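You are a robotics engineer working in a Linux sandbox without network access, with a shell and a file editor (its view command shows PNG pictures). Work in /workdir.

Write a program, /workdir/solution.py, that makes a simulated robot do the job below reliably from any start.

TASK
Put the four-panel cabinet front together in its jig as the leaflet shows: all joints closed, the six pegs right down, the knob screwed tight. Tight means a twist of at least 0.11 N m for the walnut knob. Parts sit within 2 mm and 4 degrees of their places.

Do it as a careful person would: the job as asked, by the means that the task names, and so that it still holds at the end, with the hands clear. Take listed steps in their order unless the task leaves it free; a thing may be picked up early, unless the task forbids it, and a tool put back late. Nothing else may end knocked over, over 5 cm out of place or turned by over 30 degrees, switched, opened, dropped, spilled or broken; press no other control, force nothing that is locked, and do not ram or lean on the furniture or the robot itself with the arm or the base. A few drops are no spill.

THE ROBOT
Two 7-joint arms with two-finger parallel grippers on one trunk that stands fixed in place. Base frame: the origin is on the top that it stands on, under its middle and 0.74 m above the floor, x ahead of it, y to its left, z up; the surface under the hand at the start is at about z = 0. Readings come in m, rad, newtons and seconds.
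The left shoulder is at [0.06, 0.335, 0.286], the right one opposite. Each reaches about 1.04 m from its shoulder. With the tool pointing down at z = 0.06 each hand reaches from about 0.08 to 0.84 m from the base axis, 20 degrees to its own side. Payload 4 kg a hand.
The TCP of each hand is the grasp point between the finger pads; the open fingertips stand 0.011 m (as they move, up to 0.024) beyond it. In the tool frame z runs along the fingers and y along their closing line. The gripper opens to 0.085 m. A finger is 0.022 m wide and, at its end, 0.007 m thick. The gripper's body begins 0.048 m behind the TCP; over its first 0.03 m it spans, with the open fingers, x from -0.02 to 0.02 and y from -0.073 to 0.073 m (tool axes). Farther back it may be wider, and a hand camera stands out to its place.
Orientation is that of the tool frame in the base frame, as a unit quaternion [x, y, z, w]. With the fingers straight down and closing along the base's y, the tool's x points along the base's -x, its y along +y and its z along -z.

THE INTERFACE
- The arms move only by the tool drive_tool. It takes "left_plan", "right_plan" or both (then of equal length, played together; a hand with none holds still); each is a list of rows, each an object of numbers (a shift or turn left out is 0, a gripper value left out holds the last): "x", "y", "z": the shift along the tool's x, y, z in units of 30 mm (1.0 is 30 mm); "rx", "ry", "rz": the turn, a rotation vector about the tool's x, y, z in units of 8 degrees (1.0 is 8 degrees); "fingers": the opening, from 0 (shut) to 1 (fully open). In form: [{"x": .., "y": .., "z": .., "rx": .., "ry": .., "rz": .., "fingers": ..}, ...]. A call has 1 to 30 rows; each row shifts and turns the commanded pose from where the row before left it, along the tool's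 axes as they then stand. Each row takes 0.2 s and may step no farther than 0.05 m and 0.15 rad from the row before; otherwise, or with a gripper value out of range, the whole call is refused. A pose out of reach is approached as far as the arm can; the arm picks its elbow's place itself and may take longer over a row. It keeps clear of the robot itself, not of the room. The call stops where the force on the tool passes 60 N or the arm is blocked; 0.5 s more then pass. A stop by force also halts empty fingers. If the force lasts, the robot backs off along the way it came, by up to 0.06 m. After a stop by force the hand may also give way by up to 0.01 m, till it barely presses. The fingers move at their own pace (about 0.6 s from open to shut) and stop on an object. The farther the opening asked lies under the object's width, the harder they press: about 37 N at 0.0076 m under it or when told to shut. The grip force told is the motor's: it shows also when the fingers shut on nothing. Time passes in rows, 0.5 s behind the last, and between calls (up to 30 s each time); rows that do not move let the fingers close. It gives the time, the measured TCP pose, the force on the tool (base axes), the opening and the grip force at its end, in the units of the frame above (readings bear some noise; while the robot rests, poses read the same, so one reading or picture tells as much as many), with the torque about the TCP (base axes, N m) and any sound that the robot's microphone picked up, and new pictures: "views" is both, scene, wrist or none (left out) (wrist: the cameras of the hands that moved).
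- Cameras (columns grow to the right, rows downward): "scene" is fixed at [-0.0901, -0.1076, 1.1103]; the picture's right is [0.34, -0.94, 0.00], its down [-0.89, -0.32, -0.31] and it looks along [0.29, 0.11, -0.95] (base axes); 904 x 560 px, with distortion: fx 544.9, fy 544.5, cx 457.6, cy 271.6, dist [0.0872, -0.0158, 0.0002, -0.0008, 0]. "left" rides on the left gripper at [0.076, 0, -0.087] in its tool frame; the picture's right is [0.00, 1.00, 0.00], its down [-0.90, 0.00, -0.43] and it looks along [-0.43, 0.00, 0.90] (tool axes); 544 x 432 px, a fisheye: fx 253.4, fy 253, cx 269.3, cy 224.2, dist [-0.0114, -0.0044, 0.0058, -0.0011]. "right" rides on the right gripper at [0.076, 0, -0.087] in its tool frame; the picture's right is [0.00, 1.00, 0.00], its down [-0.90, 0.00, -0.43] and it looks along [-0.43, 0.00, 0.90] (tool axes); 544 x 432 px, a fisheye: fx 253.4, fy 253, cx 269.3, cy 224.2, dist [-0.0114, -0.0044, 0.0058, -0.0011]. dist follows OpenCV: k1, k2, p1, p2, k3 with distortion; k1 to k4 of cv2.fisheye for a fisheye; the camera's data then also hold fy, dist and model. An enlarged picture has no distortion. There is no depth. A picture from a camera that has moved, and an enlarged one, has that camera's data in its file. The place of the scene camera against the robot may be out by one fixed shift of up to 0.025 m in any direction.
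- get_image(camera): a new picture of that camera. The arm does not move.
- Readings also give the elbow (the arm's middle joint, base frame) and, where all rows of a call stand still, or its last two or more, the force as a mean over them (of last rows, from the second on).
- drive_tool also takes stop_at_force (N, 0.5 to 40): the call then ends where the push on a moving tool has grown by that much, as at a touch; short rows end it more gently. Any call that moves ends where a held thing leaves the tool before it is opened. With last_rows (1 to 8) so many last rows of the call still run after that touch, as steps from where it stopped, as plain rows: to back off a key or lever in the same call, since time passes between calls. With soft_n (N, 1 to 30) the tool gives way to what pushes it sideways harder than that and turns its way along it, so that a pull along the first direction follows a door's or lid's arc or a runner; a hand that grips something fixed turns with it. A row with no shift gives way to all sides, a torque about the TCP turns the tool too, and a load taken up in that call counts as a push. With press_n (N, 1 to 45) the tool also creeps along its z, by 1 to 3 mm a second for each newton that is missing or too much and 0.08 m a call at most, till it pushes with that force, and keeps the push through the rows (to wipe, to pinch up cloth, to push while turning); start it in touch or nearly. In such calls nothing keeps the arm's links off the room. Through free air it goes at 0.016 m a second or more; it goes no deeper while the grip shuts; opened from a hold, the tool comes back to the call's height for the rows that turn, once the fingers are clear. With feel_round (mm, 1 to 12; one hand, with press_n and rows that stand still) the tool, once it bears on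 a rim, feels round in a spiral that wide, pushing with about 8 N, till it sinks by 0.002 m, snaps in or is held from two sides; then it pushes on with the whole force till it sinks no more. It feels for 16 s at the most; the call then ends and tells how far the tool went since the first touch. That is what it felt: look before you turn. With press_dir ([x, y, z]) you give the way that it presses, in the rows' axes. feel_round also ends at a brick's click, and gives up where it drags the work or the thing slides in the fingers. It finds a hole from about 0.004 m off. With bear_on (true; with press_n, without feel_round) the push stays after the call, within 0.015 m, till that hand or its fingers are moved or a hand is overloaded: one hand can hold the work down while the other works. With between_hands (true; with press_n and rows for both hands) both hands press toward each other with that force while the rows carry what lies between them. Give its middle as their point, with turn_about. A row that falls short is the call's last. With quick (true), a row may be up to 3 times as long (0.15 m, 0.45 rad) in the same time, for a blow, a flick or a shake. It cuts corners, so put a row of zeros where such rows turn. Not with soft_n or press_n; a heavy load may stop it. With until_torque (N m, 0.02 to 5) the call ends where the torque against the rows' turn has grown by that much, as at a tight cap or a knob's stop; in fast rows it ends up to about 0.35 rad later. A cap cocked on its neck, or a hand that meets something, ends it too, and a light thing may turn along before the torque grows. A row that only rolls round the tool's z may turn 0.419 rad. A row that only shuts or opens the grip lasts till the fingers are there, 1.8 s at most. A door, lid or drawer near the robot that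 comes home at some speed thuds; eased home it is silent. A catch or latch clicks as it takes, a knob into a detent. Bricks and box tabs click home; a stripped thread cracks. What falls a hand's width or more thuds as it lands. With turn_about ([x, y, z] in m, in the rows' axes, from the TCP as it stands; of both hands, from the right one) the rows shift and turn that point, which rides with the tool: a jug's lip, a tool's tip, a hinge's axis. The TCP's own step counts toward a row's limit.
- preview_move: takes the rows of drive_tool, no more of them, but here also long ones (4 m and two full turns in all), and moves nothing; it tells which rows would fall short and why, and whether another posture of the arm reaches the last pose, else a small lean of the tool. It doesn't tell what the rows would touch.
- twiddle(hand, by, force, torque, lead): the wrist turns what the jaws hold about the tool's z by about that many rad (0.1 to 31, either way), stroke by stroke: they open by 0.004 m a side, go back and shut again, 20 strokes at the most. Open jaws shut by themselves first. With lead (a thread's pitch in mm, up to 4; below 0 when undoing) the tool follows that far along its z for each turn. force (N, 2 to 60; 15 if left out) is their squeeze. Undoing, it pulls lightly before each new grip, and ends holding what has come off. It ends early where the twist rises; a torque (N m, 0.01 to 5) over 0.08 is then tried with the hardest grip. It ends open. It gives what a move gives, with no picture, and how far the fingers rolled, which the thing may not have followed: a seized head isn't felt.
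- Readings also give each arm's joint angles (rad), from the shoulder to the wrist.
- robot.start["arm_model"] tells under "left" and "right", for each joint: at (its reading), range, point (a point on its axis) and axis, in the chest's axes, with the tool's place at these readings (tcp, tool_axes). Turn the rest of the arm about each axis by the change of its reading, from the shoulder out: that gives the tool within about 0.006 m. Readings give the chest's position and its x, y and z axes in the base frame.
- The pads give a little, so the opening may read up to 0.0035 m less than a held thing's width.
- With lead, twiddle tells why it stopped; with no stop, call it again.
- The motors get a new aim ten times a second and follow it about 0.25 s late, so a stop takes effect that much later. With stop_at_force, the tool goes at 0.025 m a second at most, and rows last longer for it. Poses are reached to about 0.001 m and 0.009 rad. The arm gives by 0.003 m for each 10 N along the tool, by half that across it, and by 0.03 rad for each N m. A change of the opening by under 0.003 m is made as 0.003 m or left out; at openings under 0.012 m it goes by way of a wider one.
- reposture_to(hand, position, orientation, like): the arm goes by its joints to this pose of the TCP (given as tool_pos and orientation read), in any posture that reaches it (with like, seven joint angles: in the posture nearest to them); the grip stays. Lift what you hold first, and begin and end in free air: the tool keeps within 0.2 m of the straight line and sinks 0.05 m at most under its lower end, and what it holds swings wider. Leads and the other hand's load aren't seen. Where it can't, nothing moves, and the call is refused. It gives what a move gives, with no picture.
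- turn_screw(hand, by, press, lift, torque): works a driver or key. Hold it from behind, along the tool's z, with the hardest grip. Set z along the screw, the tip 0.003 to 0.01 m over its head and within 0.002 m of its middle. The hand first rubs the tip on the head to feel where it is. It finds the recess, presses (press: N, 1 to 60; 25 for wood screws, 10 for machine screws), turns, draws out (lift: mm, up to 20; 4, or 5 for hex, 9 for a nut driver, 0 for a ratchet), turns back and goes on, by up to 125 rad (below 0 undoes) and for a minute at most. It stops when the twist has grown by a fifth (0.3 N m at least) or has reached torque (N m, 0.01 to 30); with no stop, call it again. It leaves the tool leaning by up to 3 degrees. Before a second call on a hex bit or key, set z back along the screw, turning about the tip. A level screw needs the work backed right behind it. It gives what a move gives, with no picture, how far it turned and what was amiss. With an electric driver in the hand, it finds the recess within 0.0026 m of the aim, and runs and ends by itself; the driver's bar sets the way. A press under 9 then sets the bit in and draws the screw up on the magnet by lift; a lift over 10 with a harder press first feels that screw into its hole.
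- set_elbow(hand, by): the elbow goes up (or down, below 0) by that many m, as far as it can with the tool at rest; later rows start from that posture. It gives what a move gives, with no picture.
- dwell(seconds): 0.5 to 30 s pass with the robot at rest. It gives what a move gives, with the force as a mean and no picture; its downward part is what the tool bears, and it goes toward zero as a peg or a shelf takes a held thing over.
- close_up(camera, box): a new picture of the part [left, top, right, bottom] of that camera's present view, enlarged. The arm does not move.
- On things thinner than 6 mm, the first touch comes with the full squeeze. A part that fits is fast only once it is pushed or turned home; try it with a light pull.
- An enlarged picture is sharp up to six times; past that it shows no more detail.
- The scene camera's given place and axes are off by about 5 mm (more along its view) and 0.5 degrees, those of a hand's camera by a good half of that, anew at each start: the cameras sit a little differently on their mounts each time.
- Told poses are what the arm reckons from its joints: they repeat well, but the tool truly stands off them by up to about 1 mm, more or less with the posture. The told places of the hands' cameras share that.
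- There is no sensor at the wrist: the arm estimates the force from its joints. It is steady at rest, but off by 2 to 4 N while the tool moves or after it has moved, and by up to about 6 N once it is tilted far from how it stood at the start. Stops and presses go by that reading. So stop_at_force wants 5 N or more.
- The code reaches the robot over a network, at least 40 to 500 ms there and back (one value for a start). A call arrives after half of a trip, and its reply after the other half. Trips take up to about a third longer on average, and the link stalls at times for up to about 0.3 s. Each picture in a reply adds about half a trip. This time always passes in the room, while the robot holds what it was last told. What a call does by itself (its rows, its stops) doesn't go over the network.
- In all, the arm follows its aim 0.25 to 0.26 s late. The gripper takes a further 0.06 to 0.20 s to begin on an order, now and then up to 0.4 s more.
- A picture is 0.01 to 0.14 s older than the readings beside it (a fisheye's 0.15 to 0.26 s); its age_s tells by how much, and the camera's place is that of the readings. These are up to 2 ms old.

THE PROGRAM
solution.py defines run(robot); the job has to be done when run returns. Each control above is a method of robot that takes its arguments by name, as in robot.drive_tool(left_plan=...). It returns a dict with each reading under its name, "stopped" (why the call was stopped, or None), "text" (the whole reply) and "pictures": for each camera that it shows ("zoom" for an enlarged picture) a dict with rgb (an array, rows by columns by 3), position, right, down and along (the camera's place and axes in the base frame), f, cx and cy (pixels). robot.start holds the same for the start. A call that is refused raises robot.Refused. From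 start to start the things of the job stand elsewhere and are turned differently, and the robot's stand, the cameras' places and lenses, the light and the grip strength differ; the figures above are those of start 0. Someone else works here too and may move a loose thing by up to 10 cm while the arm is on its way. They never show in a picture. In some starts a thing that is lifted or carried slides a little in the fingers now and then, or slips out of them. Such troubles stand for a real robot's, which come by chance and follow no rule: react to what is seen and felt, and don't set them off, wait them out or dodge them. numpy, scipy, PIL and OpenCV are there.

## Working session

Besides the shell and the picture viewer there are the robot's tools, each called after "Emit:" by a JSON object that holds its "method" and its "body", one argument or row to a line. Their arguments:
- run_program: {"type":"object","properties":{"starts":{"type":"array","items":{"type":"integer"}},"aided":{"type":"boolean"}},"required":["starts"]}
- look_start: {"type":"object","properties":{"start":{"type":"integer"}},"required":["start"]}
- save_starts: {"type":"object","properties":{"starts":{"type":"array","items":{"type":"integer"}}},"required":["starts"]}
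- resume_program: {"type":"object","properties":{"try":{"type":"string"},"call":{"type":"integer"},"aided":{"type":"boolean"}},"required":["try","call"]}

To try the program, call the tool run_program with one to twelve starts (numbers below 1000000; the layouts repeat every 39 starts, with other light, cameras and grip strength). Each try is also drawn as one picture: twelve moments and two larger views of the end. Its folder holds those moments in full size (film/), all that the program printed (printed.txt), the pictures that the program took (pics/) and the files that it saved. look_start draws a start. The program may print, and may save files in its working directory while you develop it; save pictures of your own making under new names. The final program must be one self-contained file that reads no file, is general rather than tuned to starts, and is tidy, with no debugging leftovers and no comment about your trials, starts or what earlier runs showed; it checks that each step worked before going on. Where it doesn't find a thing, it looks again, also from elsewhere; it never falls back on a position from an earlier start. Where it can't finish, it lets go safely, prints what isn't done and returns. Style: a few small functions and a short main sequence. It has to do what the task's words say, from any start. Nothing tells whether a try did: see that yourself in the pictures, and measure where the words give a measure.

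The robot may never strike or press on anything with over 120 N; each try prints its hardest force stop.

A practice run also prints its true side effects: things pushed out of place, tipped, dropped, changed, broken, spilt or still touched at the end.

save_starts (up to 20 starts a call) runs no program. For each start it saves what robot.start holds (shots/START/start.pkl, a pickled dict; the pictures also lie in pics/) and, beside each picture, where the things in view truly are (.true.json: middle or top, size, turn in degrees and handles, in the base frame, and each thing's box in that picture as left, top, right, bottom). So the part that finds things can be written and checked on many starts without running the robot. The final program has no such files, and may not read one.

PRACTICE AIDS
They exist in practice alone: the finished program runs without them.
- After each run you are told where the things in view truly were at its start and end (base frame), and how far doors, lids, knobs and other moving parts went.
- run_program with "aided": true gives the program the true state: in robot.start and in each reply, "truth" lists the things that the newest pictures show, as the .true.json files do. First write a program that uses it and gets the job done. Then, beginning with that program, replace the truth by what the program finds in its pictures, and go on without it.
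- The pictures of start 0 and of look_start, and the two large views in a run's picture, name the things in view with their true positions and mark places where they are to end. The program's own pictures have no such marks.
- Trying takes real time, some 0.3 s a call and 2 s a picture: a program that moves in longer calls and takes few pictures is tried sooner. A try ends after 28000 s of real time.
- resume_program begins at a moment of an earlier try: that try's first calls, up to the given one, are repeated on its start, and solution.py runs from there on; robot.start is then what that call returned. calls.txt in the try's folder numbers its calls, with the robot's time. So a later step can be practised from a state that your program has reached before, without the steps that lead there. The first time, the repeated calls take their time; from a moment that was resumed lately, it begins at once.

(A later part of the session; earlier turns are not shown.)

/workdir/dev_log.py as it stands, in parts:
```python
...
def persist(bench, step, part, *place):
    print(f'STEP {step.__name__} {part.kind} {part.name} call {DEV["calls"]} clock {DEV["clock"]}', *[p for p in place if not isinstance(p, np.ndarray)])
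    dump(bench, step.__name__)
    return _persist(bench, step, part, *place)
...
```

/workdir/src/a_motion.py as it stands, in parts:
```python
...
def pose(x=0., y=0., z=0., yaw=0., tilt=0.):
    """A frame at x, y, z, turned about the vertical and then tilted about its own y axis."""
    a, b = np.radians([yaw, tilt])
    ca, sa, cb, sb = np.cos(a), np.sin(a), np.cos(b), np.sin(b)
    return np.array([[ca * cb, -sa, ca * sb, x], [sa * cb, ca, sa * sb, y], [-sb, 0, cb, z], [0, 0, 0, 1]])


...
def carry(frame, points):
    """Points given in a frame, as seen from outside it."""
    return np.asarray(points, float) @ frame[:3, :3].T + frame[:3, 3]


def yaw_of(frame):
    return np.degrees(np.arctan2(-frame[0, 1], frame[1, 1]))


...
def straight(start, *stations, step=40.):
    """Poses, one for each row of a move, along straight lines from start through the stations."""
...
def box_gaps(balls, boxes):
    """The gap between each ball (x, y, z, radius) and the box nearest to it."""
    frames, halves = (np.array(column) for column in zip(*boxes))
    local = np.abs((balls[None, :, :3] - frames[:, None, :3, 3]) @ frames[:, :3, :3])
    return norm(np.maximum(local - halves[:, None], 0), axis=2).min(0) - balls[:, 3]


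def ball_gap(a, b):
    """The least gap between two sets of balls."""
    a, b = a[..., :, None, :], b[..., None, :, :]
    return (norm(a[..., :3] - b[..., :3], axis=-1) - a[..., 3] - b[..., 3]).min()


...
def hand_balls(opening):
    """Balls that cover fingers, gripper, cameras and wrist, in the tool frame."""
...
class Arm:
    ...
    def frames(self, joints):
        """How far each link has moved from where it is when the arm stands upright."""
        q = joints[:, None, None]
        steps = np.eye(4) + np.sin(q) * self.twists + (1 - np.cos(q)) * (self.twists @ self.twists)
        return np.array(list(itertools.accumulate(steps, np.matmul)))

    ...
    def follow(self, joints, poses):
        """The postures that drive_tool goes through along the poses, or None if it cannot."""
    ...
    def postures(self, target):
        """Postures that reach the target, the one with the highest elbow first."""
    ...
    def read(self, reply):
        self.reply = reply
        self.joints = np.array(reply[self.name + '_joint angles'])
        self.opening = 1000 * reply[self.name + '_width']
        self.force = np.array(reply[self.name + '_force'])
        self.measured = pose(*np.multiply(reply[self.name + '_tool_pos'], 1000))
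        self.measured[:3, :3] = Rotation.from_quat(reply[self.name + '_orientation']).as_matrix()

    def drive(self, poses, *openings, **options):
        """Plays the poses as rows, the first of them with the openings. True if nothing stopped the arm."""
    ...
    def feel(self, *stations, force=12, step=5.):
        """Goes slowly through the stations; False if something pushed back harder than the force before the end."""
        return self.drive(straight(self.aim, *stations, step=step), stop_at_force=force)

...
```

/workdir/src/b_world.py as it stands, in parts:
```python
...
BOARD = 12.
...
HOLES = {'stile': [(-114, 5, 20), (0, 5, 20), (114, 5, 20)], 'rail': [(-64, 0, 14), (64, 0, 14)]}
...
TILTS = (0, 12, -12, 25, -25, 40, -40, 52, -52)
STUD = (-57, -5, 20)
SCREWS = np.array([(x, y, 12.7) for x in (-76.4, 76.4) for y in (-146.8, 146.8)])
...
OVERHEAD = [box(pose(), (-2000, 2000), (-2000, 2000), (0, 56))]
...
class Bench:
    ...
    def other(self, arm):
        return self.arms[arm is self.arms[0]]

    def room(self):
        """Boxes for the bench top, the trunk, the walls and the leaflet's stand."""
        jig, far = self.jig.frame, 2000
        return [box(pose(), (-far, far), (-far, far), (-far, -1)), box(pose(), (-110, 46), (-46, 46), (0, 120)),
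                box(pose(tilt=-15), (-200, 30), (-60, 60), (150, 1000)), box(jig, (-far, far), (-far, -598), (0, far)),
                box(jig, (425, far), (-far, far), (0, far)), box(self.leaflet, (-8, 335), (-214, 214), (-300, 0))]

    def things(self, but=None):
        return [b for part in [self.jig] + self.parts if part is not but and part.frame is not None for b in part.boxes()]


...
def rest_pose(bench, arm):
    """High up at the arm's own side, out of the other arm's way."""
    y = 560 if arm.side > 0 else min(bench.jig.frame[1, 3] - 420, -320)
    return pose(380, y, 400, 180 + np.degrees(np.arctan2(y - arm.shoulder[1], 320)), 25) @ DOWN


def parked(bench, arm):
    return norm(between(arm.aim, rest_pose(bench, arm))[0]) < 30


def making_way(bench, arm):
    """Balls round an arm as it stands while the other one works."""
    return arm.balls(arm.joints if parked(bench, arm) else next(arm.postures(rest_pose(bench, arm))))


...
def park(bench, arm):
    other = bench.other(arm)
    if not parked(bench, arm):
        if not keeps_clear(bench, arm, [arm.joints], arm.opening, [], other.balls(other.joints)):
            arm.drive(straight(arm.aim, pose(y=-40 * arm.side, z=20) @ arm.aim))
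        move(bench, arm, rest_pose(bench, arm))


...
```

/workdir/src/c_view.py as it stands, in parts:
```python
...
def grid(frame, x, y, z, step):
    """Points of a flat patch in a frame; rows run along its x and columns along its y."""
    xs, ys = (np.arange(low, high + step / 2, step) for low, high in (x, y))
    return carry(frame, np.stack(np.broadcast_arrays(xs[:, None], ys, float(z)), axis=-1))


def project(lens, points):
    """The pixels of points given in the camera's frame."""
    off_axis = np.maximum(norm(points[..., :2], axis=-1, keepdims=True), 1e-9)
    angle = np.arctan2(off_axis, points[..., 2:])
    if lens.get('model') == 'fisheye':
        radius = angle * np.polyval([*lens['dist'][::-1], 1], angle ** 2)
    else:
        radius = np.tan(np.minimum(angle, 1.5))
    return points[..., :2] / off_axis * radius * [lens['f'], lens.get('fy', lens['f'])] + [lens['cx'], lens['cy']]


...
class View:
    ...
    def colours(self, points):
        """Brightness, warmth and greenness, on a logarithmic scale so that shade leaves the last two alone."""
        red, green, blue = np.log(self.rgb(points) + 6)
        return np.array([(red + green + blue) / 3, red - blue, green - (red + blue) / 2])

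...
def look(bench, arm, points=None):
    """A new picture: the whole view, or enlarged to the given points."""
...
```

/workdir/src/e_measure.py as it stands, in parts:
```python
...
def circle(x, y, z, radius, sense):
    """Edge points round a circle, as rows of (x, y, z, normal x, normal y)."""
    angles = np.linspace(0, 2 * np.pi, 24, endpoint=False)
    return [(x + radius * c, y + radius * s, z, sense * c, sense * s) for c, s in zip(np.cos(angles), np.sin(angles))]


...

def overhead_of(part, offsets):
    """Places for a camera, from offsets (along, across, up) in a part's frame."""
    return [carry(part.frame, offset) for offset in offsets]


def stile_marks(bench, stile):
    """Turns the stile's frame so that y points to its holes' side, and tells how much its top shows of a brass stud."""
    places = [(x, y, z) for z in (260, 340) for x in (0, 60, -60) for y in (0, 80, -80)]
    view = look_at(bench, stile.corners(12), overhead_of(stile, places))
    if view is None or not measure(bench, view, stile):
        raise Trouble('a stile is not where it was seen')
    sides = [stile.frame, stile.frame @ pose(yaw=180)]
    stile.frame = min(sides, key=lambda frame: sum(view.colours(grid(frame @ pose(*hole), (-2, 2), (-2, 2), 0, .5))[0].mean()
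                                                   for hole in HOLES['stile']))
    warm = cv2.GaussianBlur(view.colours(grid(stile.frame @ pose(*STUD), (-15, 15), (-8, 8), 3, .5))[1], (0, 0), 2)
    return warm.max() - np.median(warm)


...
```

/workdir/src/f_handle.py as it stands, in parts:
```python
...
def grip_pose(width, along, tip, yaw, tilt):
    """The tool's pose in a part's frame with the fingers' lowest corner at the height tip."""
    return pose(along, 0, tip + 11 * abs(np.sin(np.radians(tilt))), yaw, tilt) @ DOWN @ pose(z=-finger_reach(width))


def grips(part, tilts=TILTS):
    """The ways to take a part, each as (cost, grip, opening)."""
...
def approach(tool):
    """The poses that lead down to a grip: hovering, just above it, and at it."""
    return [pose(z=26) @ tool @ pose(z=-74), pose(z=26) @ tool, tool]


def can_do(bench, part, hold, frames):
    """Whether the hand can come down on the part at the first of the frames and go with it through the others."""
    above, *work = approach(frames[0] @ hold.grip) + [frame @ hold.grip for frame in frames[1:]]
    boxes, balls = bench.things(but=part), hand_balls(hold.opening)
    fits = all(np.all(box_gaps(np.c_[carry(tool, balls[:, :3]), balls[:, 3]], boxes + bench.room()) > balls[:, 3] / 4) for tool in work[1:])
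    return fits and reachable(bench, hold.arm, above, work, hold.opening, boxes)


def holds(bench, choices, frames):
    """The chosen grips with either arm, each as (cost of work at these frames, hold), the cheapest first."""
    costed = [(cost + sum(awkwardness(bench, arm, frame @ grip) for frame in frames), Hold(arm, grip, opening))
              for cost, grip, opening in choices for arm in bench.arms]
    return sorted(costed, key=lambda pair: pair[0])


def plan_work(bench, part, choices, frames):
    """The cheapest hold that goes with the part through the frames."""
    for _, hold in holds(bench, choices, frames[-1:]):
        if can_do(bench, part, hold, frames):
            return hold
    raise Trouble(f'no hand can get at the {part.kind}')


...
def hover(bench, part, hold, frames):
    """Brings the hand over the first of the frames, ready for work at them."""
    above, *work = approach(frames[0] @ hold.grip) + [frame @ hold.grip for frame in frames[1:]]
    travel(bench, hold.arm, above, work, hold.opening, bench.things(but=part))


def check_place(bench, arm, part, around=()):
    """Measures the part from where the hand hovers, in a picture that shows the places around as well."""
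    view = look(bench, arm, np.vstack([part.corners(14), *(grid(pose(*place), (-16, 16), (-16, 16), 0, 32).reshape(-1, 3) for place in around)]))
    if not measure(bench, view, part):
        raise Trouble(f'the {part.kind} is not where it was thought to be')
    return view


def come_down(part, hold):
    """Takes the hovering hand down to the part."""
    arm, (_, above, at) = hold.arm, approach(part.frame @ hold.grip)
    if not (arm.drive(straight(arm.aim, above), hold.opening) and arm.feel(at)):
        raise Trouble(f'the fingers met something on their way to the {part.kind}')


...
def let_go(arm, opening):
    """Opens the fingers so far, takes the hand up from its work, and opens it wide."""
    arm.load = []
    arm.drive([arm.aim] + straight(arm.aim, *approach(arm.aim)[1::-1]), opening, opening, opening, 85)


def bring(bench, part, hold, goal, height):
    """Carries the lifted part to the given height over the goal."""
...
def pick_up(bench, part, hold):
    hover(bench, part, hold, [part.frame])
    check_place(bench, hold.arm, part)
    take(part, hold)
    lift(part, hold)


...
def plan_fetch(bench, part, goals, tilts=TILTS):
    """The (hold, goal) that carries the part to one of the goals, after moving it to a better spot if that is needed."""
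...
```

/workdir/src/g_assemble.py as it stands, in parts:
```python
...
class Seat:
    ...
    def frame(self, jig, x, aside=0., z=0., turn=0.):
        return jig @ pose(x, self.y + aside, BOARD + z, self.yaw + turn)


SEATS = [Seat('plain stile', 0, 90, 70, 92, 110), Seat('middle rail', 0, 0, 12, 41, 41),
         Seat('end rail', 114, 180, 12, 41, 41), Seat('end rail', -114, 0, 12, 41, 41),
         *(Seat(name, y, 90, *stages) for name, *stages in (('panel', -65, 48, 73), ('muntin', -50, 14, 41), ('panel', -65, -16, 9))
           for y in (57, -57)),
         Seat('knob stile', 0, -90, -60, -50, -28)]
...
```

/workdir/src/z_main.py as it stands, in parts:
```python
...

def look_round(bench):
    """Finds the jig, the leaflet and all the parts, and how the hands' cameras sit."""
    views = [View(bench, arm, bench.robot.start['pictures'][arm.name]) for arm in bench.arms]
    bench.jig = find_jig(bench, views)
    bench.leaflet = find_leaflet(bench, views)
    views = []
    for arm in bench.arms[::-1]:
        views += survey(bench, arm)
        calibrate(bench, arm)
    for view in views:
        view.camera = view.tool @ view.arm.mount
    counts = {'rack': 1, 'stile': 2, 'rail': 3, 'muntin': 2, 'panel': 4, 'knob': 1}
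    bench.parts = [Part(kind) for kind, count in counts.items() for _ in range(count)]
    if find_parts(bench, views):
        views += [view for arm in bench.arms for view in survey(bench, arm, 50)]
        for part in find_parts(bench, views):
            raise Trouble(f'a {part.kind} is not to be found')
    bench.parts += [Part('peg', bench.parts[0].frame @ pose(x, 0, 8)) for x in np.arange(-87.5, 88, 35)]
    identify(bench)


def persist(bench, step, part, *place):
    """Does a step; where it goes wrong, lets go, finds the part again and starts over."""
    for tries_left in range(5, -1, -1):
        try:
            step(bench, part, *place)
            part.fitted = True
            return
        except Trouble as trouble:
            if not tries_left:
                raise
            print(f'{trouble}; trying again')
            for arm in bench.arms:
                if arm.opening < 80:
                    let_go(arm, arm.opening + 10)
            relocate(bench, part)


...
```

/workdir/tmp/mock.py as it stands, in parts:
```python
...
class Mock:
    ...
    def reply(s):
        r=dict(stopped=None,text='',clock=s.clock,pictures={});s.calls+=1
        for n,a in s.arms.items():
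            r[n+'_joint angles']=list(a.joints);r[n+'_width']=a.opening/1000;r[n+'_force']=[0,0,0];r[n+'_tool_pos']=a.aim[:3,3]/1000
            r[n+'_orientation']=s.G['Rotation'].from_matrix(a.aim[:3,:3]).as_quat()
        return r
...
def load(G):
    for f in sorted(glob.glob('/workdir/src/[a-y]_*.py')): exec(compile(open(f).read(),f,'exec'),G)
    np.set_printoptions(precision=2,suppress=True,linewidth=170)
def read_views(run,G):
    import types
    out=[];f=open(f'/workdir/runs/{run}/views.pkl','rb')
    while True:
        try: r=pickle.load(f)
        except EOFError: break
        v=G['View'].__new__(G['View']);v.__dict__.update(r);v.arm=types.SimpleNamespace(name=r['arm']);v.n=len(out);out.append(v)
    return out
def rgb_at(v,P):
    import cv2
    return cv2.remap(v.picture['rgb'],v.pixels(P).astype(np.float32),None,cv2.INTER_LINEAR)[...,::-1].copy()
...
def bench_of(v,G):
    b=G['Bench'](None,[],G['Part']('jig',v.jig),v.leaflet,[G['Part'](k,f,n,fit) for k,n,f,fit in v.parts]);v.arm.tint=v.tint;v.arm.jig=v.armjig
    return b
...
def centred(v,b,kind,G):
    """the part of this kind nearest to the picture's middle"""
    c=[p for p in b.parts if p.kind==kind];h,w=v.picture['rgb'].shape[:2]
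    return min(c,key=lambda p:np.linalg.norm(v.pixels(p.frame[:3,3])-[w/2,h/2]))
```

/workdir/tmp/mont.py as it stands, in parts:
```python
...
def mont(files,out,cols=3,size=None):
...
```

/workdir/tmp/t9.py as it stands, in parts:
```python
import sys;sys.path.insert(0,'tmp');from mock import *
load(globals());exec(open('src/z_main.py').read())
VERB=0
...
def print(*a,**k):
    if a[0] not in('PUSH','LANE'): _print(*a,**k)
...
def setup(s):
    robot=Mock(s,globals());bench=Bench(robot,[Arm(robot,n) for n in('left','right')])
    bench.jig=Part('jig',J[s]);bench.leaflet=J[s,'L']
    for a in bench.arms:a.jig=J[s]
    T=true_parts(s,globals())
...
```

```bash
cd /workdir && cat > tmp/t11.py <<'EOF'
import sys;sys.path.insert(0,'tmp');exec(open('tmp/t9.py').read().split("if __name__")[0])
def why(bench,part,hold,frames):
    arm=hold.arm
    above,*work=approach(frames[0]@hold.grip)
    boxes,balls=bench.things(but=part),hand_balls(hold.opening)
    for tool in work[1:]:
        B=np.c_[carry(tool,balls[:,:3]),balls[:,3]]
        for i,b in enumerate(bench.room()+boxes):
            g=box_gaps(B,[b])-B[:,3]/4
            if g.min()<0: return f'hand ball {g.argmin()} box {i} at {b[0][:3,3].round()} {g.min():.1f}'
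    out=[]
    for q in arm.postures(above):
        path=arm.follow(q,straight(arm.tool(q),*work,step=15))
        if path is None: out.append('nopath');continue
        r='ok'
        for pp,op,bx,nm in((path[:1],85,OVERHEAD,'hov'),(path,hold.opening,boxes,'work')):
            for j in pp:
                B=arm.balls(j,op)
                for i,b in enumerate(bench.room()+bx):
                    g=box_gaps(B,[b])-B[:,3]/4
                    if g.min()<0:r=f'{nm} ball {g.argmin()} box {i} {g.min():.0f}'
                own=np.vstack([arm.column,B[:4]])
                if ball_gap(B[10:],own)<8:r=f'{nm} own {ball_gap(B[10:],own):.0f}'
                if ball_gap(B,bench.other(arm).column)<8:r=nm+' column'
                if ball_gap(B,making_way(bench,bench.other(arm)))<20:r=nm+' other'
        out.append(r)
    return out
for s,xy in((10,(646,379)),(36,(152,-359)),(3,(233,-303))):
    robot,bench=setup(s);park(bench,bench.arms[0]);park(bench,bench.arms[1])
    p=min(bench.parts,key=lambda p:norm(p.frame[:2,3]-xy));print(s,p.kind,bench.leaflet[:3,3],[(q.kind,q.frame[:2,3].round()) for q in bench.parts if norm(q.frame[:2,3]-xy)<130])
    if s==36: bench.parts=[p]
    for c,h in holds(bench,grips(p),[p.frame]):
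        if s!=3 and h.arm.side*xy[1]<0: continue
        if s==3 and not can_do(bench,p,h,[p.frame]):continue
        T=p.frame@h.grip
        if s==10 and c>5.5: continue
        if s==36 and T[0,2]>0 :continue
        print('  ',round(c,1),h.arm.name,T[:3,3].round(),round(yaw_of(T)),T[:3,2],why(bench,p,h,[p.frame]))
EOF
python3 tmp/t11.py | cut -c1-200 | head -120
```

```text
10 rail [531.  92.   7.] [('rail', array([646., 379.]))]
   1.9 left [646. 379.  27.] -152 [-0. -0. -1.] hand ball 25 box 4 at [1526.    0. 1000.] -11.9
   2.0 left [646. 379.  35.] -152 [-0. -0. -1.] hand ball 25 box 4 at [1526.    0. 1000.] -11.9
   2.3 left [628. 370.  27.] -152 [-0. -0. -1.] hand ball 11 box 5 at [743.  92.  74.] -0.9
   2.4 left [628. 370.  35.] -152 [-0. -0. -1.] hand ball 11 box 5 at [743.  92.  74.] -0.9
   2.6 left [664. 388.  27.] -152 [-0. -0. -1.] hand ball 25 box 4 at [1526.    0. 1000.] -29.5
   2.7 left [612. 361.  27.] -152 [-0. -0. -1.] hand ball 11 box 5 at [743.  92.  74.] -9.3
   2.7 left [664. 388.  35.] -152 [-0. -0. -1.] hand ball 25 box 4 at [1526.    0. 1000.] -29.5
   2.8 left [612. 361.  35.] -152 [-0. -0. -1.] hand ball 11 box 5 at [743.  92.  74.] -9.3
   2.8 left [642. 377.  29.] -152 [ 0.18  0.1  -0.98] ['work ball 21 box 5 -1', 'work ball 21 box 5 -1', 'work ball 21 box 5 -0', 'work ball 21 box 5 -1', 'work ball 21 box 5 -0']
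   2.9 left [650. 381.  29.] -152 [-0.18 -0.1  -0.98] hand ball 27 box 4 at [1526.    0. 1000.] -39.7
   2.9 left [642. 377.  37.] -152 [ 0.18  0.1  -0.98] ['work ball 21 box 5 -1', 'work ball 21 box 5 -1', 'work ball 21 box 5 -0', 'work ball 21 box 5 -1', 'work ball 21 box 5 -0']
   3.0 left [650. 381.  37.] -152 [-0.18 -0.1  -0.98] hand ball 27 box 4 at [1526.    0. 1000.] -39.7
   3.3 left [680. 397.  27.] -152 [-0. -0. -1.] hand ball 27 box 4 at [1526.    0. 1000.] -39.2
   3.3 left [624. 367.  29.] -152 [ 0.18  0.1  -0.98] hand ball 11 box 5 at [743.  92.  74.] -9.3
   3.3 left [646. 379.  27.] 28 [ 0.  0. -1.] hand ball 26 box 5 at [743.  92.  74.] -4.2
   3.3 left [633. 372.  29.] -152 [-0.18 -0.1  -0.98] hand ball 27 box 4 at [1526.    0. 1000.] -22.1
   3.4 left [680. 397.  35.] -152 [-0. -0. -1.] hand ball 27 box 4 at [1526.    0. 1000.] -39.2
   3.4 left [624. 367.  37.] -152 [ 0.18  0.1  -0.98] hand ball 11 box 5 at [743.  92.  74.] -9.3
   3.4 left [646. 379.  35.] 28 [ 0.  0. -1.] hand ball 26 box 5 at [743.  92.  74.] -1.4
   3.4 left [633. 372.  37.] -152 [-0.18 -0.1  -0.98] hand ball 27 box 4 at [1526.    0. 1000.] -22.1
   3.6 left [659. 386.  29.] -152 [ 0.18  0.1  -0.98] hand ball 25 box 4 at [1526.    0. 1000.] -4.5
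   3.6 left [668. 391.  29.] -152 [-0.18 -0.1  -0.98] hand ball 27 box 4 at [1526.    0. 1000.] -40.0
   3.6 left [608. 359.  29.] -152 [ 0.18  0.1  -0.98] hand ball 11 box 5 at [743.  92.  74.] -17.8
   3.7 left [659. 386.  37.] -152 [ 0.18  0.1  -0.98] hand ball 25 box 4 at [1526.    0. 1000.] -4.5
   3.7 left [628. 370.  27.] 28 [ 0.  0. -1.] hand ball 23 box 5 at [743.  92.  74.] -0.9
   3.7 left [617. 363.  29.] -152 [-0.18 -0.1  -0.98] hand ball 27 box 4 at [1526.    0. 1000.] -6.2
   3.7 left [668. 391.  37.] -152 [-0.18 -0.1  -0.98] hand ball 27 box 4 at [1526.    0. 1000.] -40.0
   3.7 left [608. 359.  37.] -152 [ 0.18  0.1  -0.98] hand ball 11 box 5 at [743.  92.  74.] -17.8
   3.8 left [628. 370.  35.] 28 [ 0.  0. -1.] hand ball 23 box 5 at [743.  92.  74.] -0.9
   3.8 left [617. 363.  37.] -152 [-0.18 -0.1  -0.98] hand ball 27 box 4 at [1526.    0. 1000.] -6.2
   3.9 left [637. 374.  30.] -152 [ 0.37  0.2  -0.91] hand ball 11 box 5 at [743.  92.  74.] -8.6
   4.0 left [637. 374.  38.] -152 [ 0.37  0.2  -0.91] hand ball 11 box 5 at [743.  92.  74.] -8.6
   4.0 left [664. 388.  27.] 28 [ 0.  0. -1.] hand ball 26 box 5 at [743.  92.  74.] -3.0
   4.1 left [612. 361.  27.] 28 [ 0.  0. -1.] hand ball 23 box 5 at [743.  92.  74.] -9.3
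   4.1 left [664. 388.  35.] 28 [ 0.  0. -1.] hand ball 26 box 5 at [743.  92.  74.] -1.9
   4.2 left [612. 361.  35.] 28 [ 0.  0. -1.] hand ball 23 box 5 at [743.  92.  74.] -9.3
   4.2 left [675. 395.  29.] -152 [ 0.18  0.1  -0.98] hand ball 25 box 4 at [1526.    0. 1000.] -20.4
   4.3 left [642. 377.  29.] 28 [ 0.18  0.1  -0.98] ['work ball 33 box 5 -1', 'work ball 33 box 5 -0', 'work ball 33 box 5 -0']
   4.3 left [684. 399.  29.] -152 [-0.18 -0.1  -0.98] hand ball 31 box 4 at [1526.    0. 1000.] -47.3
   4.3 left [620. 365.  30.] -152 [ 0.37  0.2  -0.91] hand ball 11 box 5 at [743.  92.  74.] -18.0
   4.3 left [675. 395.  37.] -152 [ 0.18  0.1  -0.98] hand ball 25 box 4 at [1526.    0. 1000.] -20.4
   4.3 left [650. 381.  29.] 28 [-0.18 -0.1  -0.98] hand ball 31 box 4 at [1526.    0. 1000.] -13.7
   4.4 left [642. 377.  37.] 28 [ 0.18  0.1  -0.98] ['work ball 33 box 5 -1', 'work ball 33 box 5 -0', 'work ball 33 box 5 -0']
   4.4 left [684. 399.  37.] -152 [-0.18 -0.1  -0.98] hand ball 31 box 4 at [1526.    0. 1000.] -47.3
   4.4 left [620. 365.  38.] -152 [ 0.37  0.2  -0.91] hand ball 11 box 5 at [743.  92.  74.] -18.0
   4.4 left [650. 381.  37.] 28 [-0.18 -0.1  -0.98] hand ball 31 box 4 at [1526.    0. 1000.] -13.7
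   4.6 left [655. 384.  30.] -152 [ 0.37  0.2  -0.91] ['work ball 21 box 5 -2', 'work ball 21 box 5 -2', 'work ball 21 box 5 -2', 'work ball 21 box 5 -2', 'work ball 21 box 5 -2']
   4.7 left [624. 367.  29.] 28 [ 0.18  0.1  -0.98] hand ball 23 box 5 at [743.  92.  74.] -9.3
   4.7 left [604. 357.  30.] -152 [ 0.37  0.2  -0.91] hand ball 11 box 5 at [743.  92.  74.] -26.5
   4.7 left [680. 397.  27.] 28 [ 0.  0. -1.] ['work ball 9 box 4 -6', 'work ball 9 box 4 -7', 'work ball 9 box 4 -7']
   4.7 left [655. 384.  38.] -152 [ 0.37  0.2  -0.91] ['work ball 21 box 5 -2', 'work ball 21 box 5 -2', 'work ball 21 box 5 -2', 'work ball 21 box 5 -2', 'work ball 21 box 5 -2']
   4.7 left [633. 372.  29.] 28 [-0.18 -0.1  -0.98] hand ball 26 box 5 at [743.  92.  74.] -1.6
   4.8 left [624. 367.  37.] 28 [ 0.18  0.1  -0.98] hand ball 23 box 5 at [743.  92.  74.] -9.3
   4.8 left [604. 357.  38.] -152 [ 0.37  0.2  -0.91] hand ball 11 box 5 at [743.  92.  74.] -26.5
   4.8 left [680. 397.  35.] 28 [ 0.  0. -1.] ['work ball 9 box 4 -6', 'work ball 9 box 4 -7', 'work ball 9 box 4 -7']
   4.8 left [633. 372.  37.] 28 [-0.18 -0.1  -0.98] hand ball 26 box 5 at [743.  92.  74.] -0.1
   5.0 left [659. 386.  29.] 28 [ 0.18  0.1  -0.98] hand ball 26 box 5 at [743.  92.  74.] -3.4
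   5.0 left [608. 359.  29.] 28 [ 0.18  0.1  -0.98] hand ball 23 box 5 at [743.  92.  74.] -17.8
   5.0 left [655. 384.  30.] -152 [-0.37 -0.2  -0.91] hand ball 31 box 4 at [1526.    0. 1000.] -53.8
   5.1 left [668. 391.  29.] 28 [-0.18 -0.1  -0.98] hand ball 31 box 4 at [1526.    0. 1000.] -31.4
   5.1 left [633. 372.  29.] -152 [ 0.57  0.3  -0.77] hand ball 11 box 5 at [743.  92.  74.] -17.5
   5.1 left [659. 386.  37.] 28 [ 0.18  0.1  -0.98] ['hov ball 33 box 5 -7', 'hov ball 33 box 5 -7', 'hov ball 33 box 5 -7']
   5.1 left [617. 363.  29.] 28 [-0.18 -0.1  -0.98] hand ball 26 box 5 at [743.  92.  74.] -1.6
   5.1 left [608. 359.  37.] 28 [ 0.18  0.1  -0.98] hand ball 23 box 5 at [743.  92.  74.] -17.8
   5.1 left [655. 384.  38.] -152 [-0.37 -0.2  -0.91] hand ball 31 box 4 at [1526.    0. 1000.] -53.8
   5.2 left [668. 391.  37.] 28 [-0.18 -0.1  -0.98] hand ball 31 box 4 at [1526.    0. 1000.] -31.4
   5.2 left [633. 372.  37.] -152 [ 0.57  0.3  -0.77] hand ball 11 box 5 at [743.  92.  74.] -17.5
   5.2 left [617. 363.  37.] 28 [-0.18 -0.1  -0.98] hand ball 23 box 5 at [743.  92.  74.] -0.9
   5.3 left [671. 392.  30.] -152 [ 0.37  0.2  -0.91] ['work ball 21 box 5 -3', 'work ball 21 box 5 -2', 'work ball 21 box 5 -3', 'work ball 21 box 5 -2', 'work ball 21 box 5 -3']
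   5.4 left [671. 392.  38.] -152 [ 0.37  0.2  -0.91] ['work ball 21 box 5 -3', 'work ball 21 box 5 -2', 'work ball 21 box 5 -3', 'work ball 21 box 5 -2', 'work ball 21 box 5 -3']
   5.5 left [637. 374.  30.] -152 [-0.37 -0.2  -0.91] hand ball 31 box 4 at [1526.    0. 1000.] -49.8
   5.5 left [655. 384.  30.] 28 [-0.37 -0.2  -0.91] hand ball 31 box 4 at [1526.    0. 1000.] -53.8
36 panel [563.  68.   7.] [('muntin', array([ 215., -441.])), ('panel', array([ 152., -359.]))]
   1.3 right [ 152. -359.   24.] -94 [-0. -0. -1.] []
   1.9 right [ 154. -331.   24.] -94 [-0. -0. -1.] []
   2.1 right [ 152. -355.   26.] 86 [-0.01 -0.21 -0.98] []
   2.3 right [ 152. -355.   26.] -94 [-0.01 -0.21 -0.98] []
   2.3 right [ 150. -387.   24.] -94 [-0. -0. -1.] []
   2.7 right [ 150. -383.   26.] 86 [-0.01 -0.21 -0.98] []
   2.9 right [ 154. -327.   26.] -94 [-0.01 -0.21 -0.98] []
   3.0 right [ 154. -327.   26.] 86 [-0.01 -0.21 -0.98] []
   3.2 right [ 153. -350.   27.] 86 [-0.03 -0.42 -0.91] []
   3.3 right [ 150. -383.   26.] -94 [-0.01 -0.21 -0.98] []
   3.8 right [ 151. -378.   27.] 86 [-0.03 -0.42 -0.91] []
   4.2 right [ 155. -322.   27.] 86 [-0.03 -0.42 -0.91] []
   4.4 right [ 153. -350.   27.] -94 [-0.03 -0.42 -0.91] []
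   4.5 right [ 153. -346.   26.] 86 [-0.04 -0.64 -0.77] []
   5.0 right [ 155. -322.   27.] -94 [-0.03 -0.42 -0.91] []
   5.1 right [ 151. -374.   26.] 86 [-0.04 -0.64 -0.77] []
   5.4 right [ 151. -378.   27.] -94 [-0.03 -0.42 -0.91] []
   5.4 right [ 155. -318.   26.] 86 [-0.04 -0.64 -0.77] ['nopath', 'nopath', 'nopath']
   5.5 right [ 153. -343.   25.] 86 [-0.05 -0.79 -0.62] ['nopath', 'nopath', 'nopath', 'nopath']
   5.6 right [ 153. -346.   26.] -94 [-0.04 -0.64 -0.77] []
   6.1 right [ 151. -371.   25.] 86 [-0.05 -0.79 -0.62] ['nopath', 'nopath', 'nopath']
   6.2 right [ 155. -318.   26.] -94 [-0.04 -0.64 -0.77] ['nopath', 'nopath', 'nopath', 'nopath', 'nopath']
   6.5 right [ 155. -315.   25.] 86 [-0.05 -0.79 -0.62] ['work own 5', 'work own 5', 'work own 5', 'nopath']
   6.6 right [ 153. -343.   25.] -94 [-0.05 -0.79 -0.62] hand ball 25 box 0 at [    0.     0. -1000.] -6.1
   6.6 right [ 151. -374.   26.] -94 [-0.04 -0.64 -0.77] []
   7.2 right [ 155. -315.   25.] -94 [-0.05 -0.79 -0.62] hand ball 25 box 0 at [    0.     0. -1000.] -6.1
   7.5 right [ 151. -371.   25.] -94 [-0.05 -0.79 -0.62] hand ball 25 box 0 at [    0.     0. -1000.] -6.1
3 panel [523.  12.   7.] [('muntin', array([ 291., -415.])), ('panel', array([ 336., -269.])), ('panel', array([ 233., -303.]))]
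   2.4 left [ 233. -303.   24.] 89 [ 0.  0. -1.] ['ok', 'ok', 'ok', 'ok', 'ok']
   3.0 left [ 233. -275.   24.] 89 [ 0.  0. -1.] ['ok', 'ok', 'ok', 'ok', 'ok']
   3.4 left [ 233. -299.   26.] 89 [-0.   -0.21 -0.98] ['ok', 'ok', 'ok', 'ok', 'ok']
   3.5 left [ 233. -331.   24.] 89 [ 0.  0. -1.] ['ok', 'ok', 'ok', 'ok', 'ok']
   4.0 left [ 234. -271.   26.] 89 [-0.   -0.21 -0.98] ['ok', 'ok', 'ok', 'ok', 'ok']
   4.0 left [ 233. -303.   24.] -91 [-0. -0. -1.] ['ok', 'ok', 'ok']
   4.0 left [ 233. -279.   26.] 89 [ 0.    0.21 -0.98] ['ok', 'ok', 'ok', 'ok', 'ok']
   4.4 left [ 233. -327.   26.] 89 [-0.   -0.21 -0.98] ['ok', 'ok', 'ok', 'ok', 'ok']
   4.4 left [ 233. -294.   27.] 89 [-0.01 -0.42 -0.91] ['ok', 'ok', 'ok', 'ok', 'ok']
   4.6 left [ 233. -275.   24.] -91 [-0. -0. -1.] ['ok', 'ok', 'ok']
   4.7 right [ 233. -290.   26.] 89 [-0.01 -0.64 -0.77] ['ok', 'ok', 'ok']
   5.0 left [ 233. -299.   26.] -91 [-0.   -0.21 -0.98] ['ok', 'ok', 'ok']
   5.0 left [ 234. -266.   27.] 89 [-0.01 -0.42 -0.91] ['ok', 'ok', 'ok', 'ok', 'ok']
   5.0 left [ 233. -331.   24.] -91 [-0. -0. -1.] ['ok', 'ok', 'ok']
   5.4 right [ 233. -318.   26.] 89 [-0.01 -0.64 -0.77] ['nopath', 'ok', 'nopath']
   5.4 right [ 233. -290.   26.] -91 [-0.01 -0.64 -0.77] ['ok', 'ok', 'ok', 'ok', 'ok']
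   5.5 left [ 233. -322.   27.] 89 [-0.01 -0.42 -0.91] ['ok', 'ok', 'ok', 'ok', 'ok']
   5.5 left [ 234. -271.   26.] -91 [-0.   -0.21 -0.98] ['ok', 'ok', 'ok', 'ok']
```

```bash
cd /workdir && cat > tmp/t12.py <<'EOF'
import sys;sys.path.insert(0,'tmp');from mock import *;from mont import mont
load(globals());G=globals();ims=[]
for run in sys.argv[1:]:
  for v in read_views(run,G)[:24]:
    if 'stile_marks' in v.tag:
        b=bench_of(v,G);r=centred(v,b,'stile',G)
        look_at=lambda *a:v
        m=stile_marks(b,r);print(run,v.n,round(m,2))
        for z in (0,8):
            im=rgb_at(v,grid(r.frame@pose(*STUD),(-20,20),(-20,20),z,.1));cv2.circle(im,(200,200),30,(255,0,0),1)
            if m>.3: ims.append(im)
mont(ims[:12],'tmp/a.jpg',4,400)
EOF
python3 tmp/t12.py 009_start0 009_start2 009_start5 009_start16
```

```text
009_start0 20 0.98
009_start0 21 0.1
009_start2 20 0.77
009_start2 21 0.07
009_start5 20 0.92
009_start5 21 0.09
009_start16 20 0.97
009_start16 21 0.1
```

View /workdir/tmp/a.jpg

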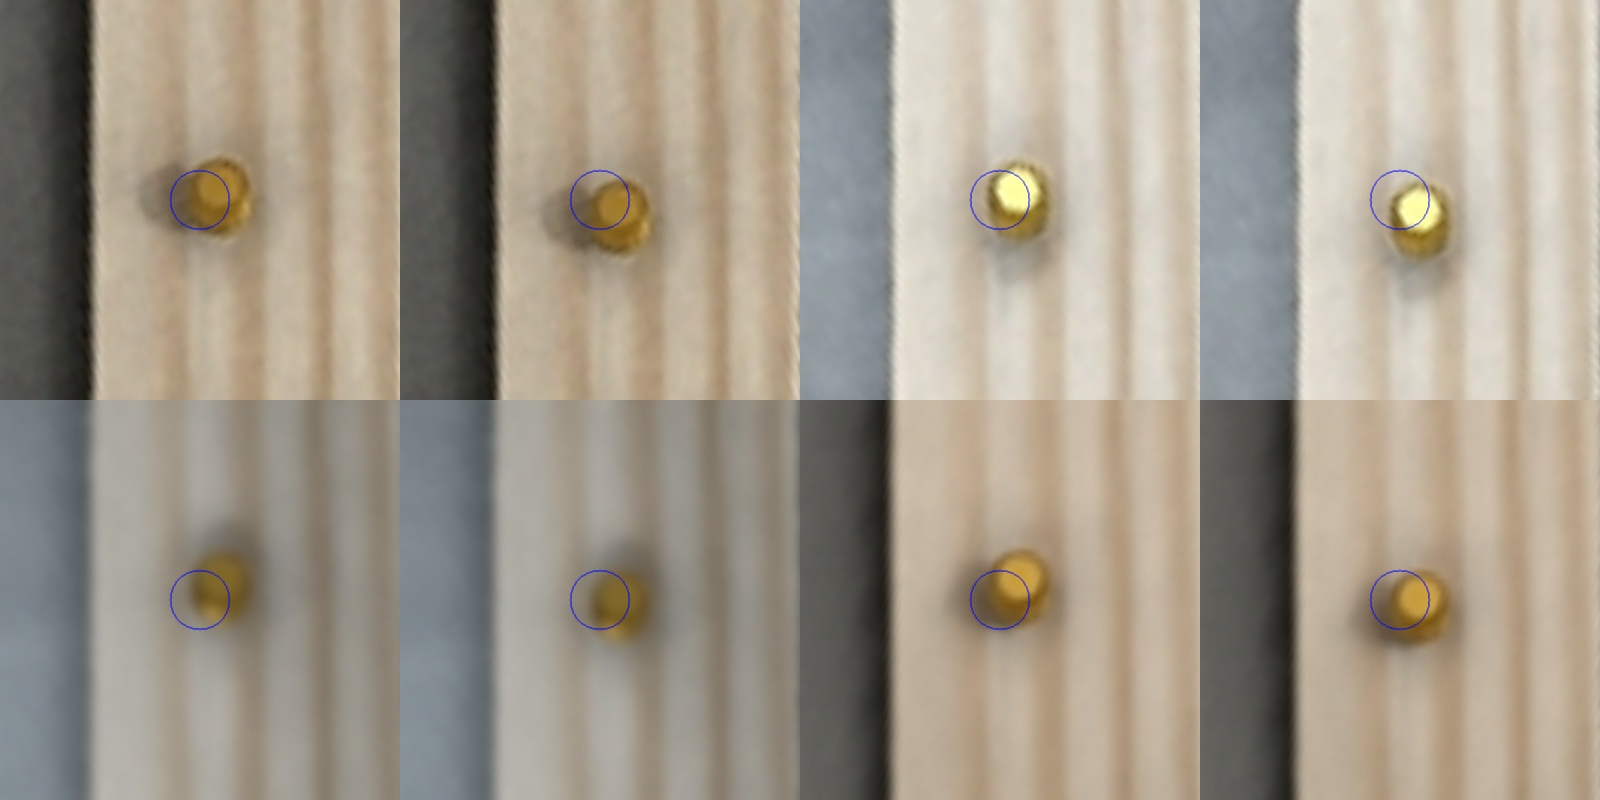

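```bash
cd /workdir && cat > tmp/sub.py <<'EOF'
def sub(p,*pairs):
    s=open(p).read()
    for a,b in pairs:
        assert a in s,(p,a)
        s=s.replace(a,b)
    open(p,'w').write(s)
def cut(p,a,b,new):
    s=open(p).read();i=s.index(a);j=s.index(b,i) if b else len(s)
    open(p,'w').write(s[:i]+new+s[j:])
EOF
cat > src/h_fasten.py <<'EOF'


# ---------------------------------------------------------------- the pegs and the knob

def all_round(place):
    """Upright frames at a place, for a round part that may be turned any way."""
    return [pose(*place, yaw) for yaw in range(0, 360, 30)]


def bring_over(bench, part, place, foot, find, tilts):
    """Fetches a round part and holds it just over the hole or stud that find sees near the place; returns its hold and goal."""
    hold, goal = plan_fetch(bench, part, all_round((*place[:2], foot)), tilts)
    pick_up(bench, part, hold)
    hover(bench, part, hold, [goal])
    view = look(bench, hold.arm, square(place, 30))
    print('FOUND', find(view, place) - place)
    goal = pose(*(find(view, place) - place)[:2]) @ goal
    bring(bench, part, hold, goal, 26)
    part.frame = goal
    return hold, goal


def drive_peg(bench, peg, hole):
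    """Sets the peg into the hole, feeling round for it if it lands on the rim, and presses it right down."""
    if norm(peg.frame[:2, 3] - hole[:2]) > 4:
        hold, goal = bring_over(bench, peg, hole, BOARD, find_hole, TILTS[:5])
        arm, down = hold.arm, goal @ hold.grip
        arm.feel(pose(z=-2) @ down, force=12, step=2)
        print('PEG height', arm.measured[2, 3] - down[2, 3])
        if arm.measured[2, 3] - down[2, 3] > 16:
            arm.drive([arm.aim] * 3, press_n=10, feel_round=5, press_dir=(-arm.aim[2, :3]).tolist())
            arm.aim = arm.measured
            print('PEG height', arm.measured[2, 3] - down[2, 3])
        let_go(arm, hold.opening)
    presses = [(abs(tilt) / 12, grip_pose(0, 0, 62, yaw, tilt), 0) for yaw in range(0, 360, 30) for tilt in TILTS[:5]]
    hold = plan_work(bench, peg, presses, [peg.frame])
    arm, down = hold.arm, pose(z=-20) @ peg.frame @ hold.grip
    hover(bench, peg, hold, [peg.frame])
    look(bench, arm, square(hole, 40))
    come_down(peg, hold)
    arm.feel(pose(z=-14) @ down, force=30, step=2)
    print('PEG top', arm.measured[2, 3] - down[2, 3])
    let_go(arm, 0)


def screw_knob(bench, knob, stud):
    hold, goal = bring_over(bench, knob, stud, stud[2], lambda view, place: find_stud(view, place)[0], TILTS[:1])
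    arm, down = hold.arm, goal @ hold.grip
    arm.feel(down, force=6, step=1)
    print('KNOB height', arm.measured[2, 3] - down[2, 3])
    for _ in range(4):
        arm.read(bench.robot.twiddle(hand=arm.name, by=12, force=20, torque=.16, lead=1.25))
        arm.aim = arm.measured
        print('KNOB height', arm.measured[2, 3] - down[2, 3], arm.reply['stopped'])
        look(bench, arm, square(stud, 40))
        if arm.reply['stopped']:
            break
    let_go(arm, hold.opening)
    look(bench, arm)
EOF
python3 - <<'EOF'
import sys;sys.path.insert(0,'/workdir/tmp');from sub import *
sub('src/b_world.py',("STUD = (-57, -5, 20)","STUD = (-57, -3, 20)"),
('''    """Balls round an arm as it stands while the other one works."""
    return arm.balls(arm.joints if parked(bench, arm) else next(arm.postures(rest_pose(bench, arm))))''',
'''    """Balls round an arm as it stands while the other one works, larger ones if its posture there is still open."""
    if parked(bench, arm):
        return arm.balls(arm.joints)
    return arm.balls(next(arm.postures(rest_pose(bench, arm)))) + [0, 0, 0, 40]'''))
sub('src/c_view.py',("def project(",'''def square(place, half):
    """The corners of a level square round a place."""
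    return grid(pose(*place), (-half, half), (-half, half), 0, 2 * half).reshape(-1, 3)


def project('''))
sub('src/f_handle.py',("grid(pose(*place), (-16, 16), (-16, 16), 0, 32).reshape(-1, 3)","square(place, 16)"))
sub('src/e_measure.py',('''    warm = cv2.GaussianBlur(view.colours(grid(stile.frame @ pose(*STUD), (-15, 15), (-8, 8), 3, .5))[1], (0, 0), 2)
    return warm.max() - np.median(warm)
''','''    return find_stud(view, carry(stile.frame, STUD))[1]
'''),
("def overhead_of",'''def find_stud(view, place):
    """Where the picture is brassiest near the place of the stud's foot, and by how much it stands out."""
    points = grid(pose(*place), (-8, 8), (-8, 8), 4, .25)
    warm = cv2.GaussianBlur(view.colours(points)[1], (0, 0), 2)
    warm -= np.median(warm)
    return points[warm > warm.max() / 2].mean(0) - [0, 0, 4], warm.max()


def overhead_of'''))
s=open('src/z_main.py').read()
s+='''    for stile in (part for part in bench.parts if part.kind == 'stile'):
        for hole in carry(stile.frame, HOLES['stile']):
            loose = [part for part in bench.parts if not part.fitted and part.kind == 'peg']
            persist(bench, drive_peg, loose[0], hole)
    knob, stile = (next(part for part in bench.parts if name in (part.name, part.kind)) for name in ('knob', 'knob stile'))
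    persist(bench, screw_knob, knob, carry(stile.frame, STUD))
'''
s=s.replace("    look_round(bench)\n    for seat in SEATS:\n","    look_round(bench)\n    assemble(bench)\n\n\ndef assemble(bench):\n    for seat in SEATS[sum(part.fitted for part in bench.parts):]:\n").replace("range(5, -1, -1)","range(2, -1, -1)")
open('src/z_main.py','w').write(s)
EOF
./mk.sh dev_log.py
```

```text
1307 solution.py
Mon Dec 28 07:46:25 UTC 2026
```

Emit:
{"method": "run_program", "body": {
  "starts": [0,2],
  "aided": true
}}

```text
start 0: the program ran to its end; ended at 556 s after 262 calls; force stops 0; side effects: none; picture: runs/011_start0/film.png
truly, at the start (base frame, m): plain stile middle [0.487, 0.14, 0.01], turned -94.0 degrees; knob stile middle [0.589, 0.383, 0.014], turned -107.0 degrees; end rail middle [0.263, 0.485, 0.01], turned -107.0 degrees; double-grooved rail middle [0.178, 0.229, 0.01], turned 155.0 degrees; end rail middle [0.392, 0.544, 0.01], turned 0.0 degrees; muntin bar middle [0.409, -0.178, 0.01], turned -93.0 degrees; raised panel middle [0.346, -0.189, 0.01], turned -95.0 degrees; raised panel middle [0.178, -0.073, 0.01], turned -84.0 degrees; muntin bar middle [0.126, -0.21, 0.01], turned -138.0 degrees; raised panel middle [0.337, -0.306, 0.01], turned -103.0 degrees; raised panel middle [0.238, -0.32, 0.01], turned -123.0 degrees; draw peg middle [0.468, -0.175, 0.029], turned -93.0 degrees; draw peg middle [0.467, -0.21, 0.029], turned -93.0 degrees; draw peg middle [0.465, -0.245, 0.029], turned -93.0 degrees; draw peg middle [0.463, -0.28, 0.029], turned -93.0 degrees; draw peg middle [0.462, -0.315, 0.029], turned -93.0 degrees
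truly, at the end (base frame, m): plain stile middle [0.422, 0.053, 0.022], turned -90.0 degrees; knob stile middle [0.589, 0.383, 0.014], turned -107.0 degrees; end rail middle [0.353, -0.061, 0.022], turned 89.0 degrees; double-grooved rail middle [0.353, 0.052, 0.022], turned 91.0 degrees; end rail middle [0.353, 0.166, 0.022], turned -90.0 degrees; muntin bar middle [0.354, 0.109, 0.022], turned -90.0 degrees; raised panel middle [0.386, -0.004, 0.022], turned -90.0 degrees; raised panel middle [0.386, 0.11, 0.022], turned -90.0 degrees; muntin bar middle [0.126, -0.21, 0.01], turned -138.0 degrees; raised panel middle [0.337, -0.306, 0.01], turned -103.0 degrees; raised panel middle [0.238, -0.32, 0.01], turned -123.0 degrees; draw peg middle [0.468, -0.175, 0.029], turned -93.0 degrees; draw peg middle [0.467, -0.21, 0.029], turned -93.0 degrees; draw peg middle [0.465, -0.245, 0.029], turned -93.0 degrees; draw peg middle [0.463, -0.28, 0.029], turned -93.0 degrees; draw peg middle [0.462, -0.315, 0.029], turned -93.0 degrees

start 2: the program ran to its end; ended at 547 s after 275 calls; force stops 0; side effects: none; picture: runs/011_start2/film.png
truly, at the start (base frame, m): plain stile middle [0.187, 0.136, 0.01], turned -163.0 degrees; knob stile middle [0.504, 0.203, 0.014], turned -179.0 degrees; end rail middle [0.485, 0.326, 0.01], turned -152.0 degrees; double-grooved rail middle [0.426, 0.141, 0.01], turned -99.0 degrees; end rail middle [0.251, 0.321, 0.01], turned -12.0 degrees; muntin bar middle [0.487, -0.605, 0.01], turned -96.0 degrees; raised panel middle [0.326, -0.323, 0.01], turned -87.0 degrees; raised panel middle [0.207, -0.34, 0.01], turned -68.0 degrees; muntin bar middle [0.22, -0.562, 0.01], turned 24.0 degrees; raised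 panel middle [0.333, -0.455, 0.01], turned -87.0 degrees; raised panel middle [0.228, -0.466, 0.01], turned -98.0 degrees; draw peg middle [0.409, -0.329, 0.029], turned -90.0 degrees; draw peg middle [0.409, -0.364, 0.029], turned -90.0 degrees; draw peg middle [0.409, -0.399, 0.029], turned -90.0 degrees; draw peg middle [0.409, -0.434, 0.029], turned -90.0 degrees; draw peg middle [0.409, -0.469, 0.029], turned -90.0 degrees
truly, at the end (base frame, m): plain stile middle [0.422, -0.099, 0.022], turned -90.0 degrees; knob stile middle [0.504, 0.203, 0.014], turned -179.0 degrees; end rail middle [0.353, 0.016, 0.022], turned -90.0 degrees; double-grooved rail middle [0.353, -0.1, 0.022], turned -89.0 degrees; end rail middle [0.353, -0.213, 0.022], turned 90.0 degrees; muntin bar middle [0.487, -0.605, 0.01], turned -96.0 degrees; raised panel middle [0.386, -0.156, 0.022], turned 90.0 degrees; raised panel middle [0.207, -0.34, 0.01], turned -68.0 degrees; muntin bar middle [0.354, -0.043, 0.022], turned 90.0 degrees; raised panel middle [0.386, -0.041, 0.022], turned 90.0 degrees; raised panel middle [0.228, -0.466, 0.01], turned -98.0 degrees; draw peg middle [0.409, -0.329, 0.029], turned -90.0 degrees; draw peg middle [0.409, -0.364, 0.029], turned -90.0 degrees; draw peg middle [0.409, -0.399, 0.029], turned -90.0 degrees; draw peg middle [0.409, -0.434, 0.029], turned -90.0 degrees; draw peg middle [0.409, -0.469, 0.029], turned -90.0 degrees
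```

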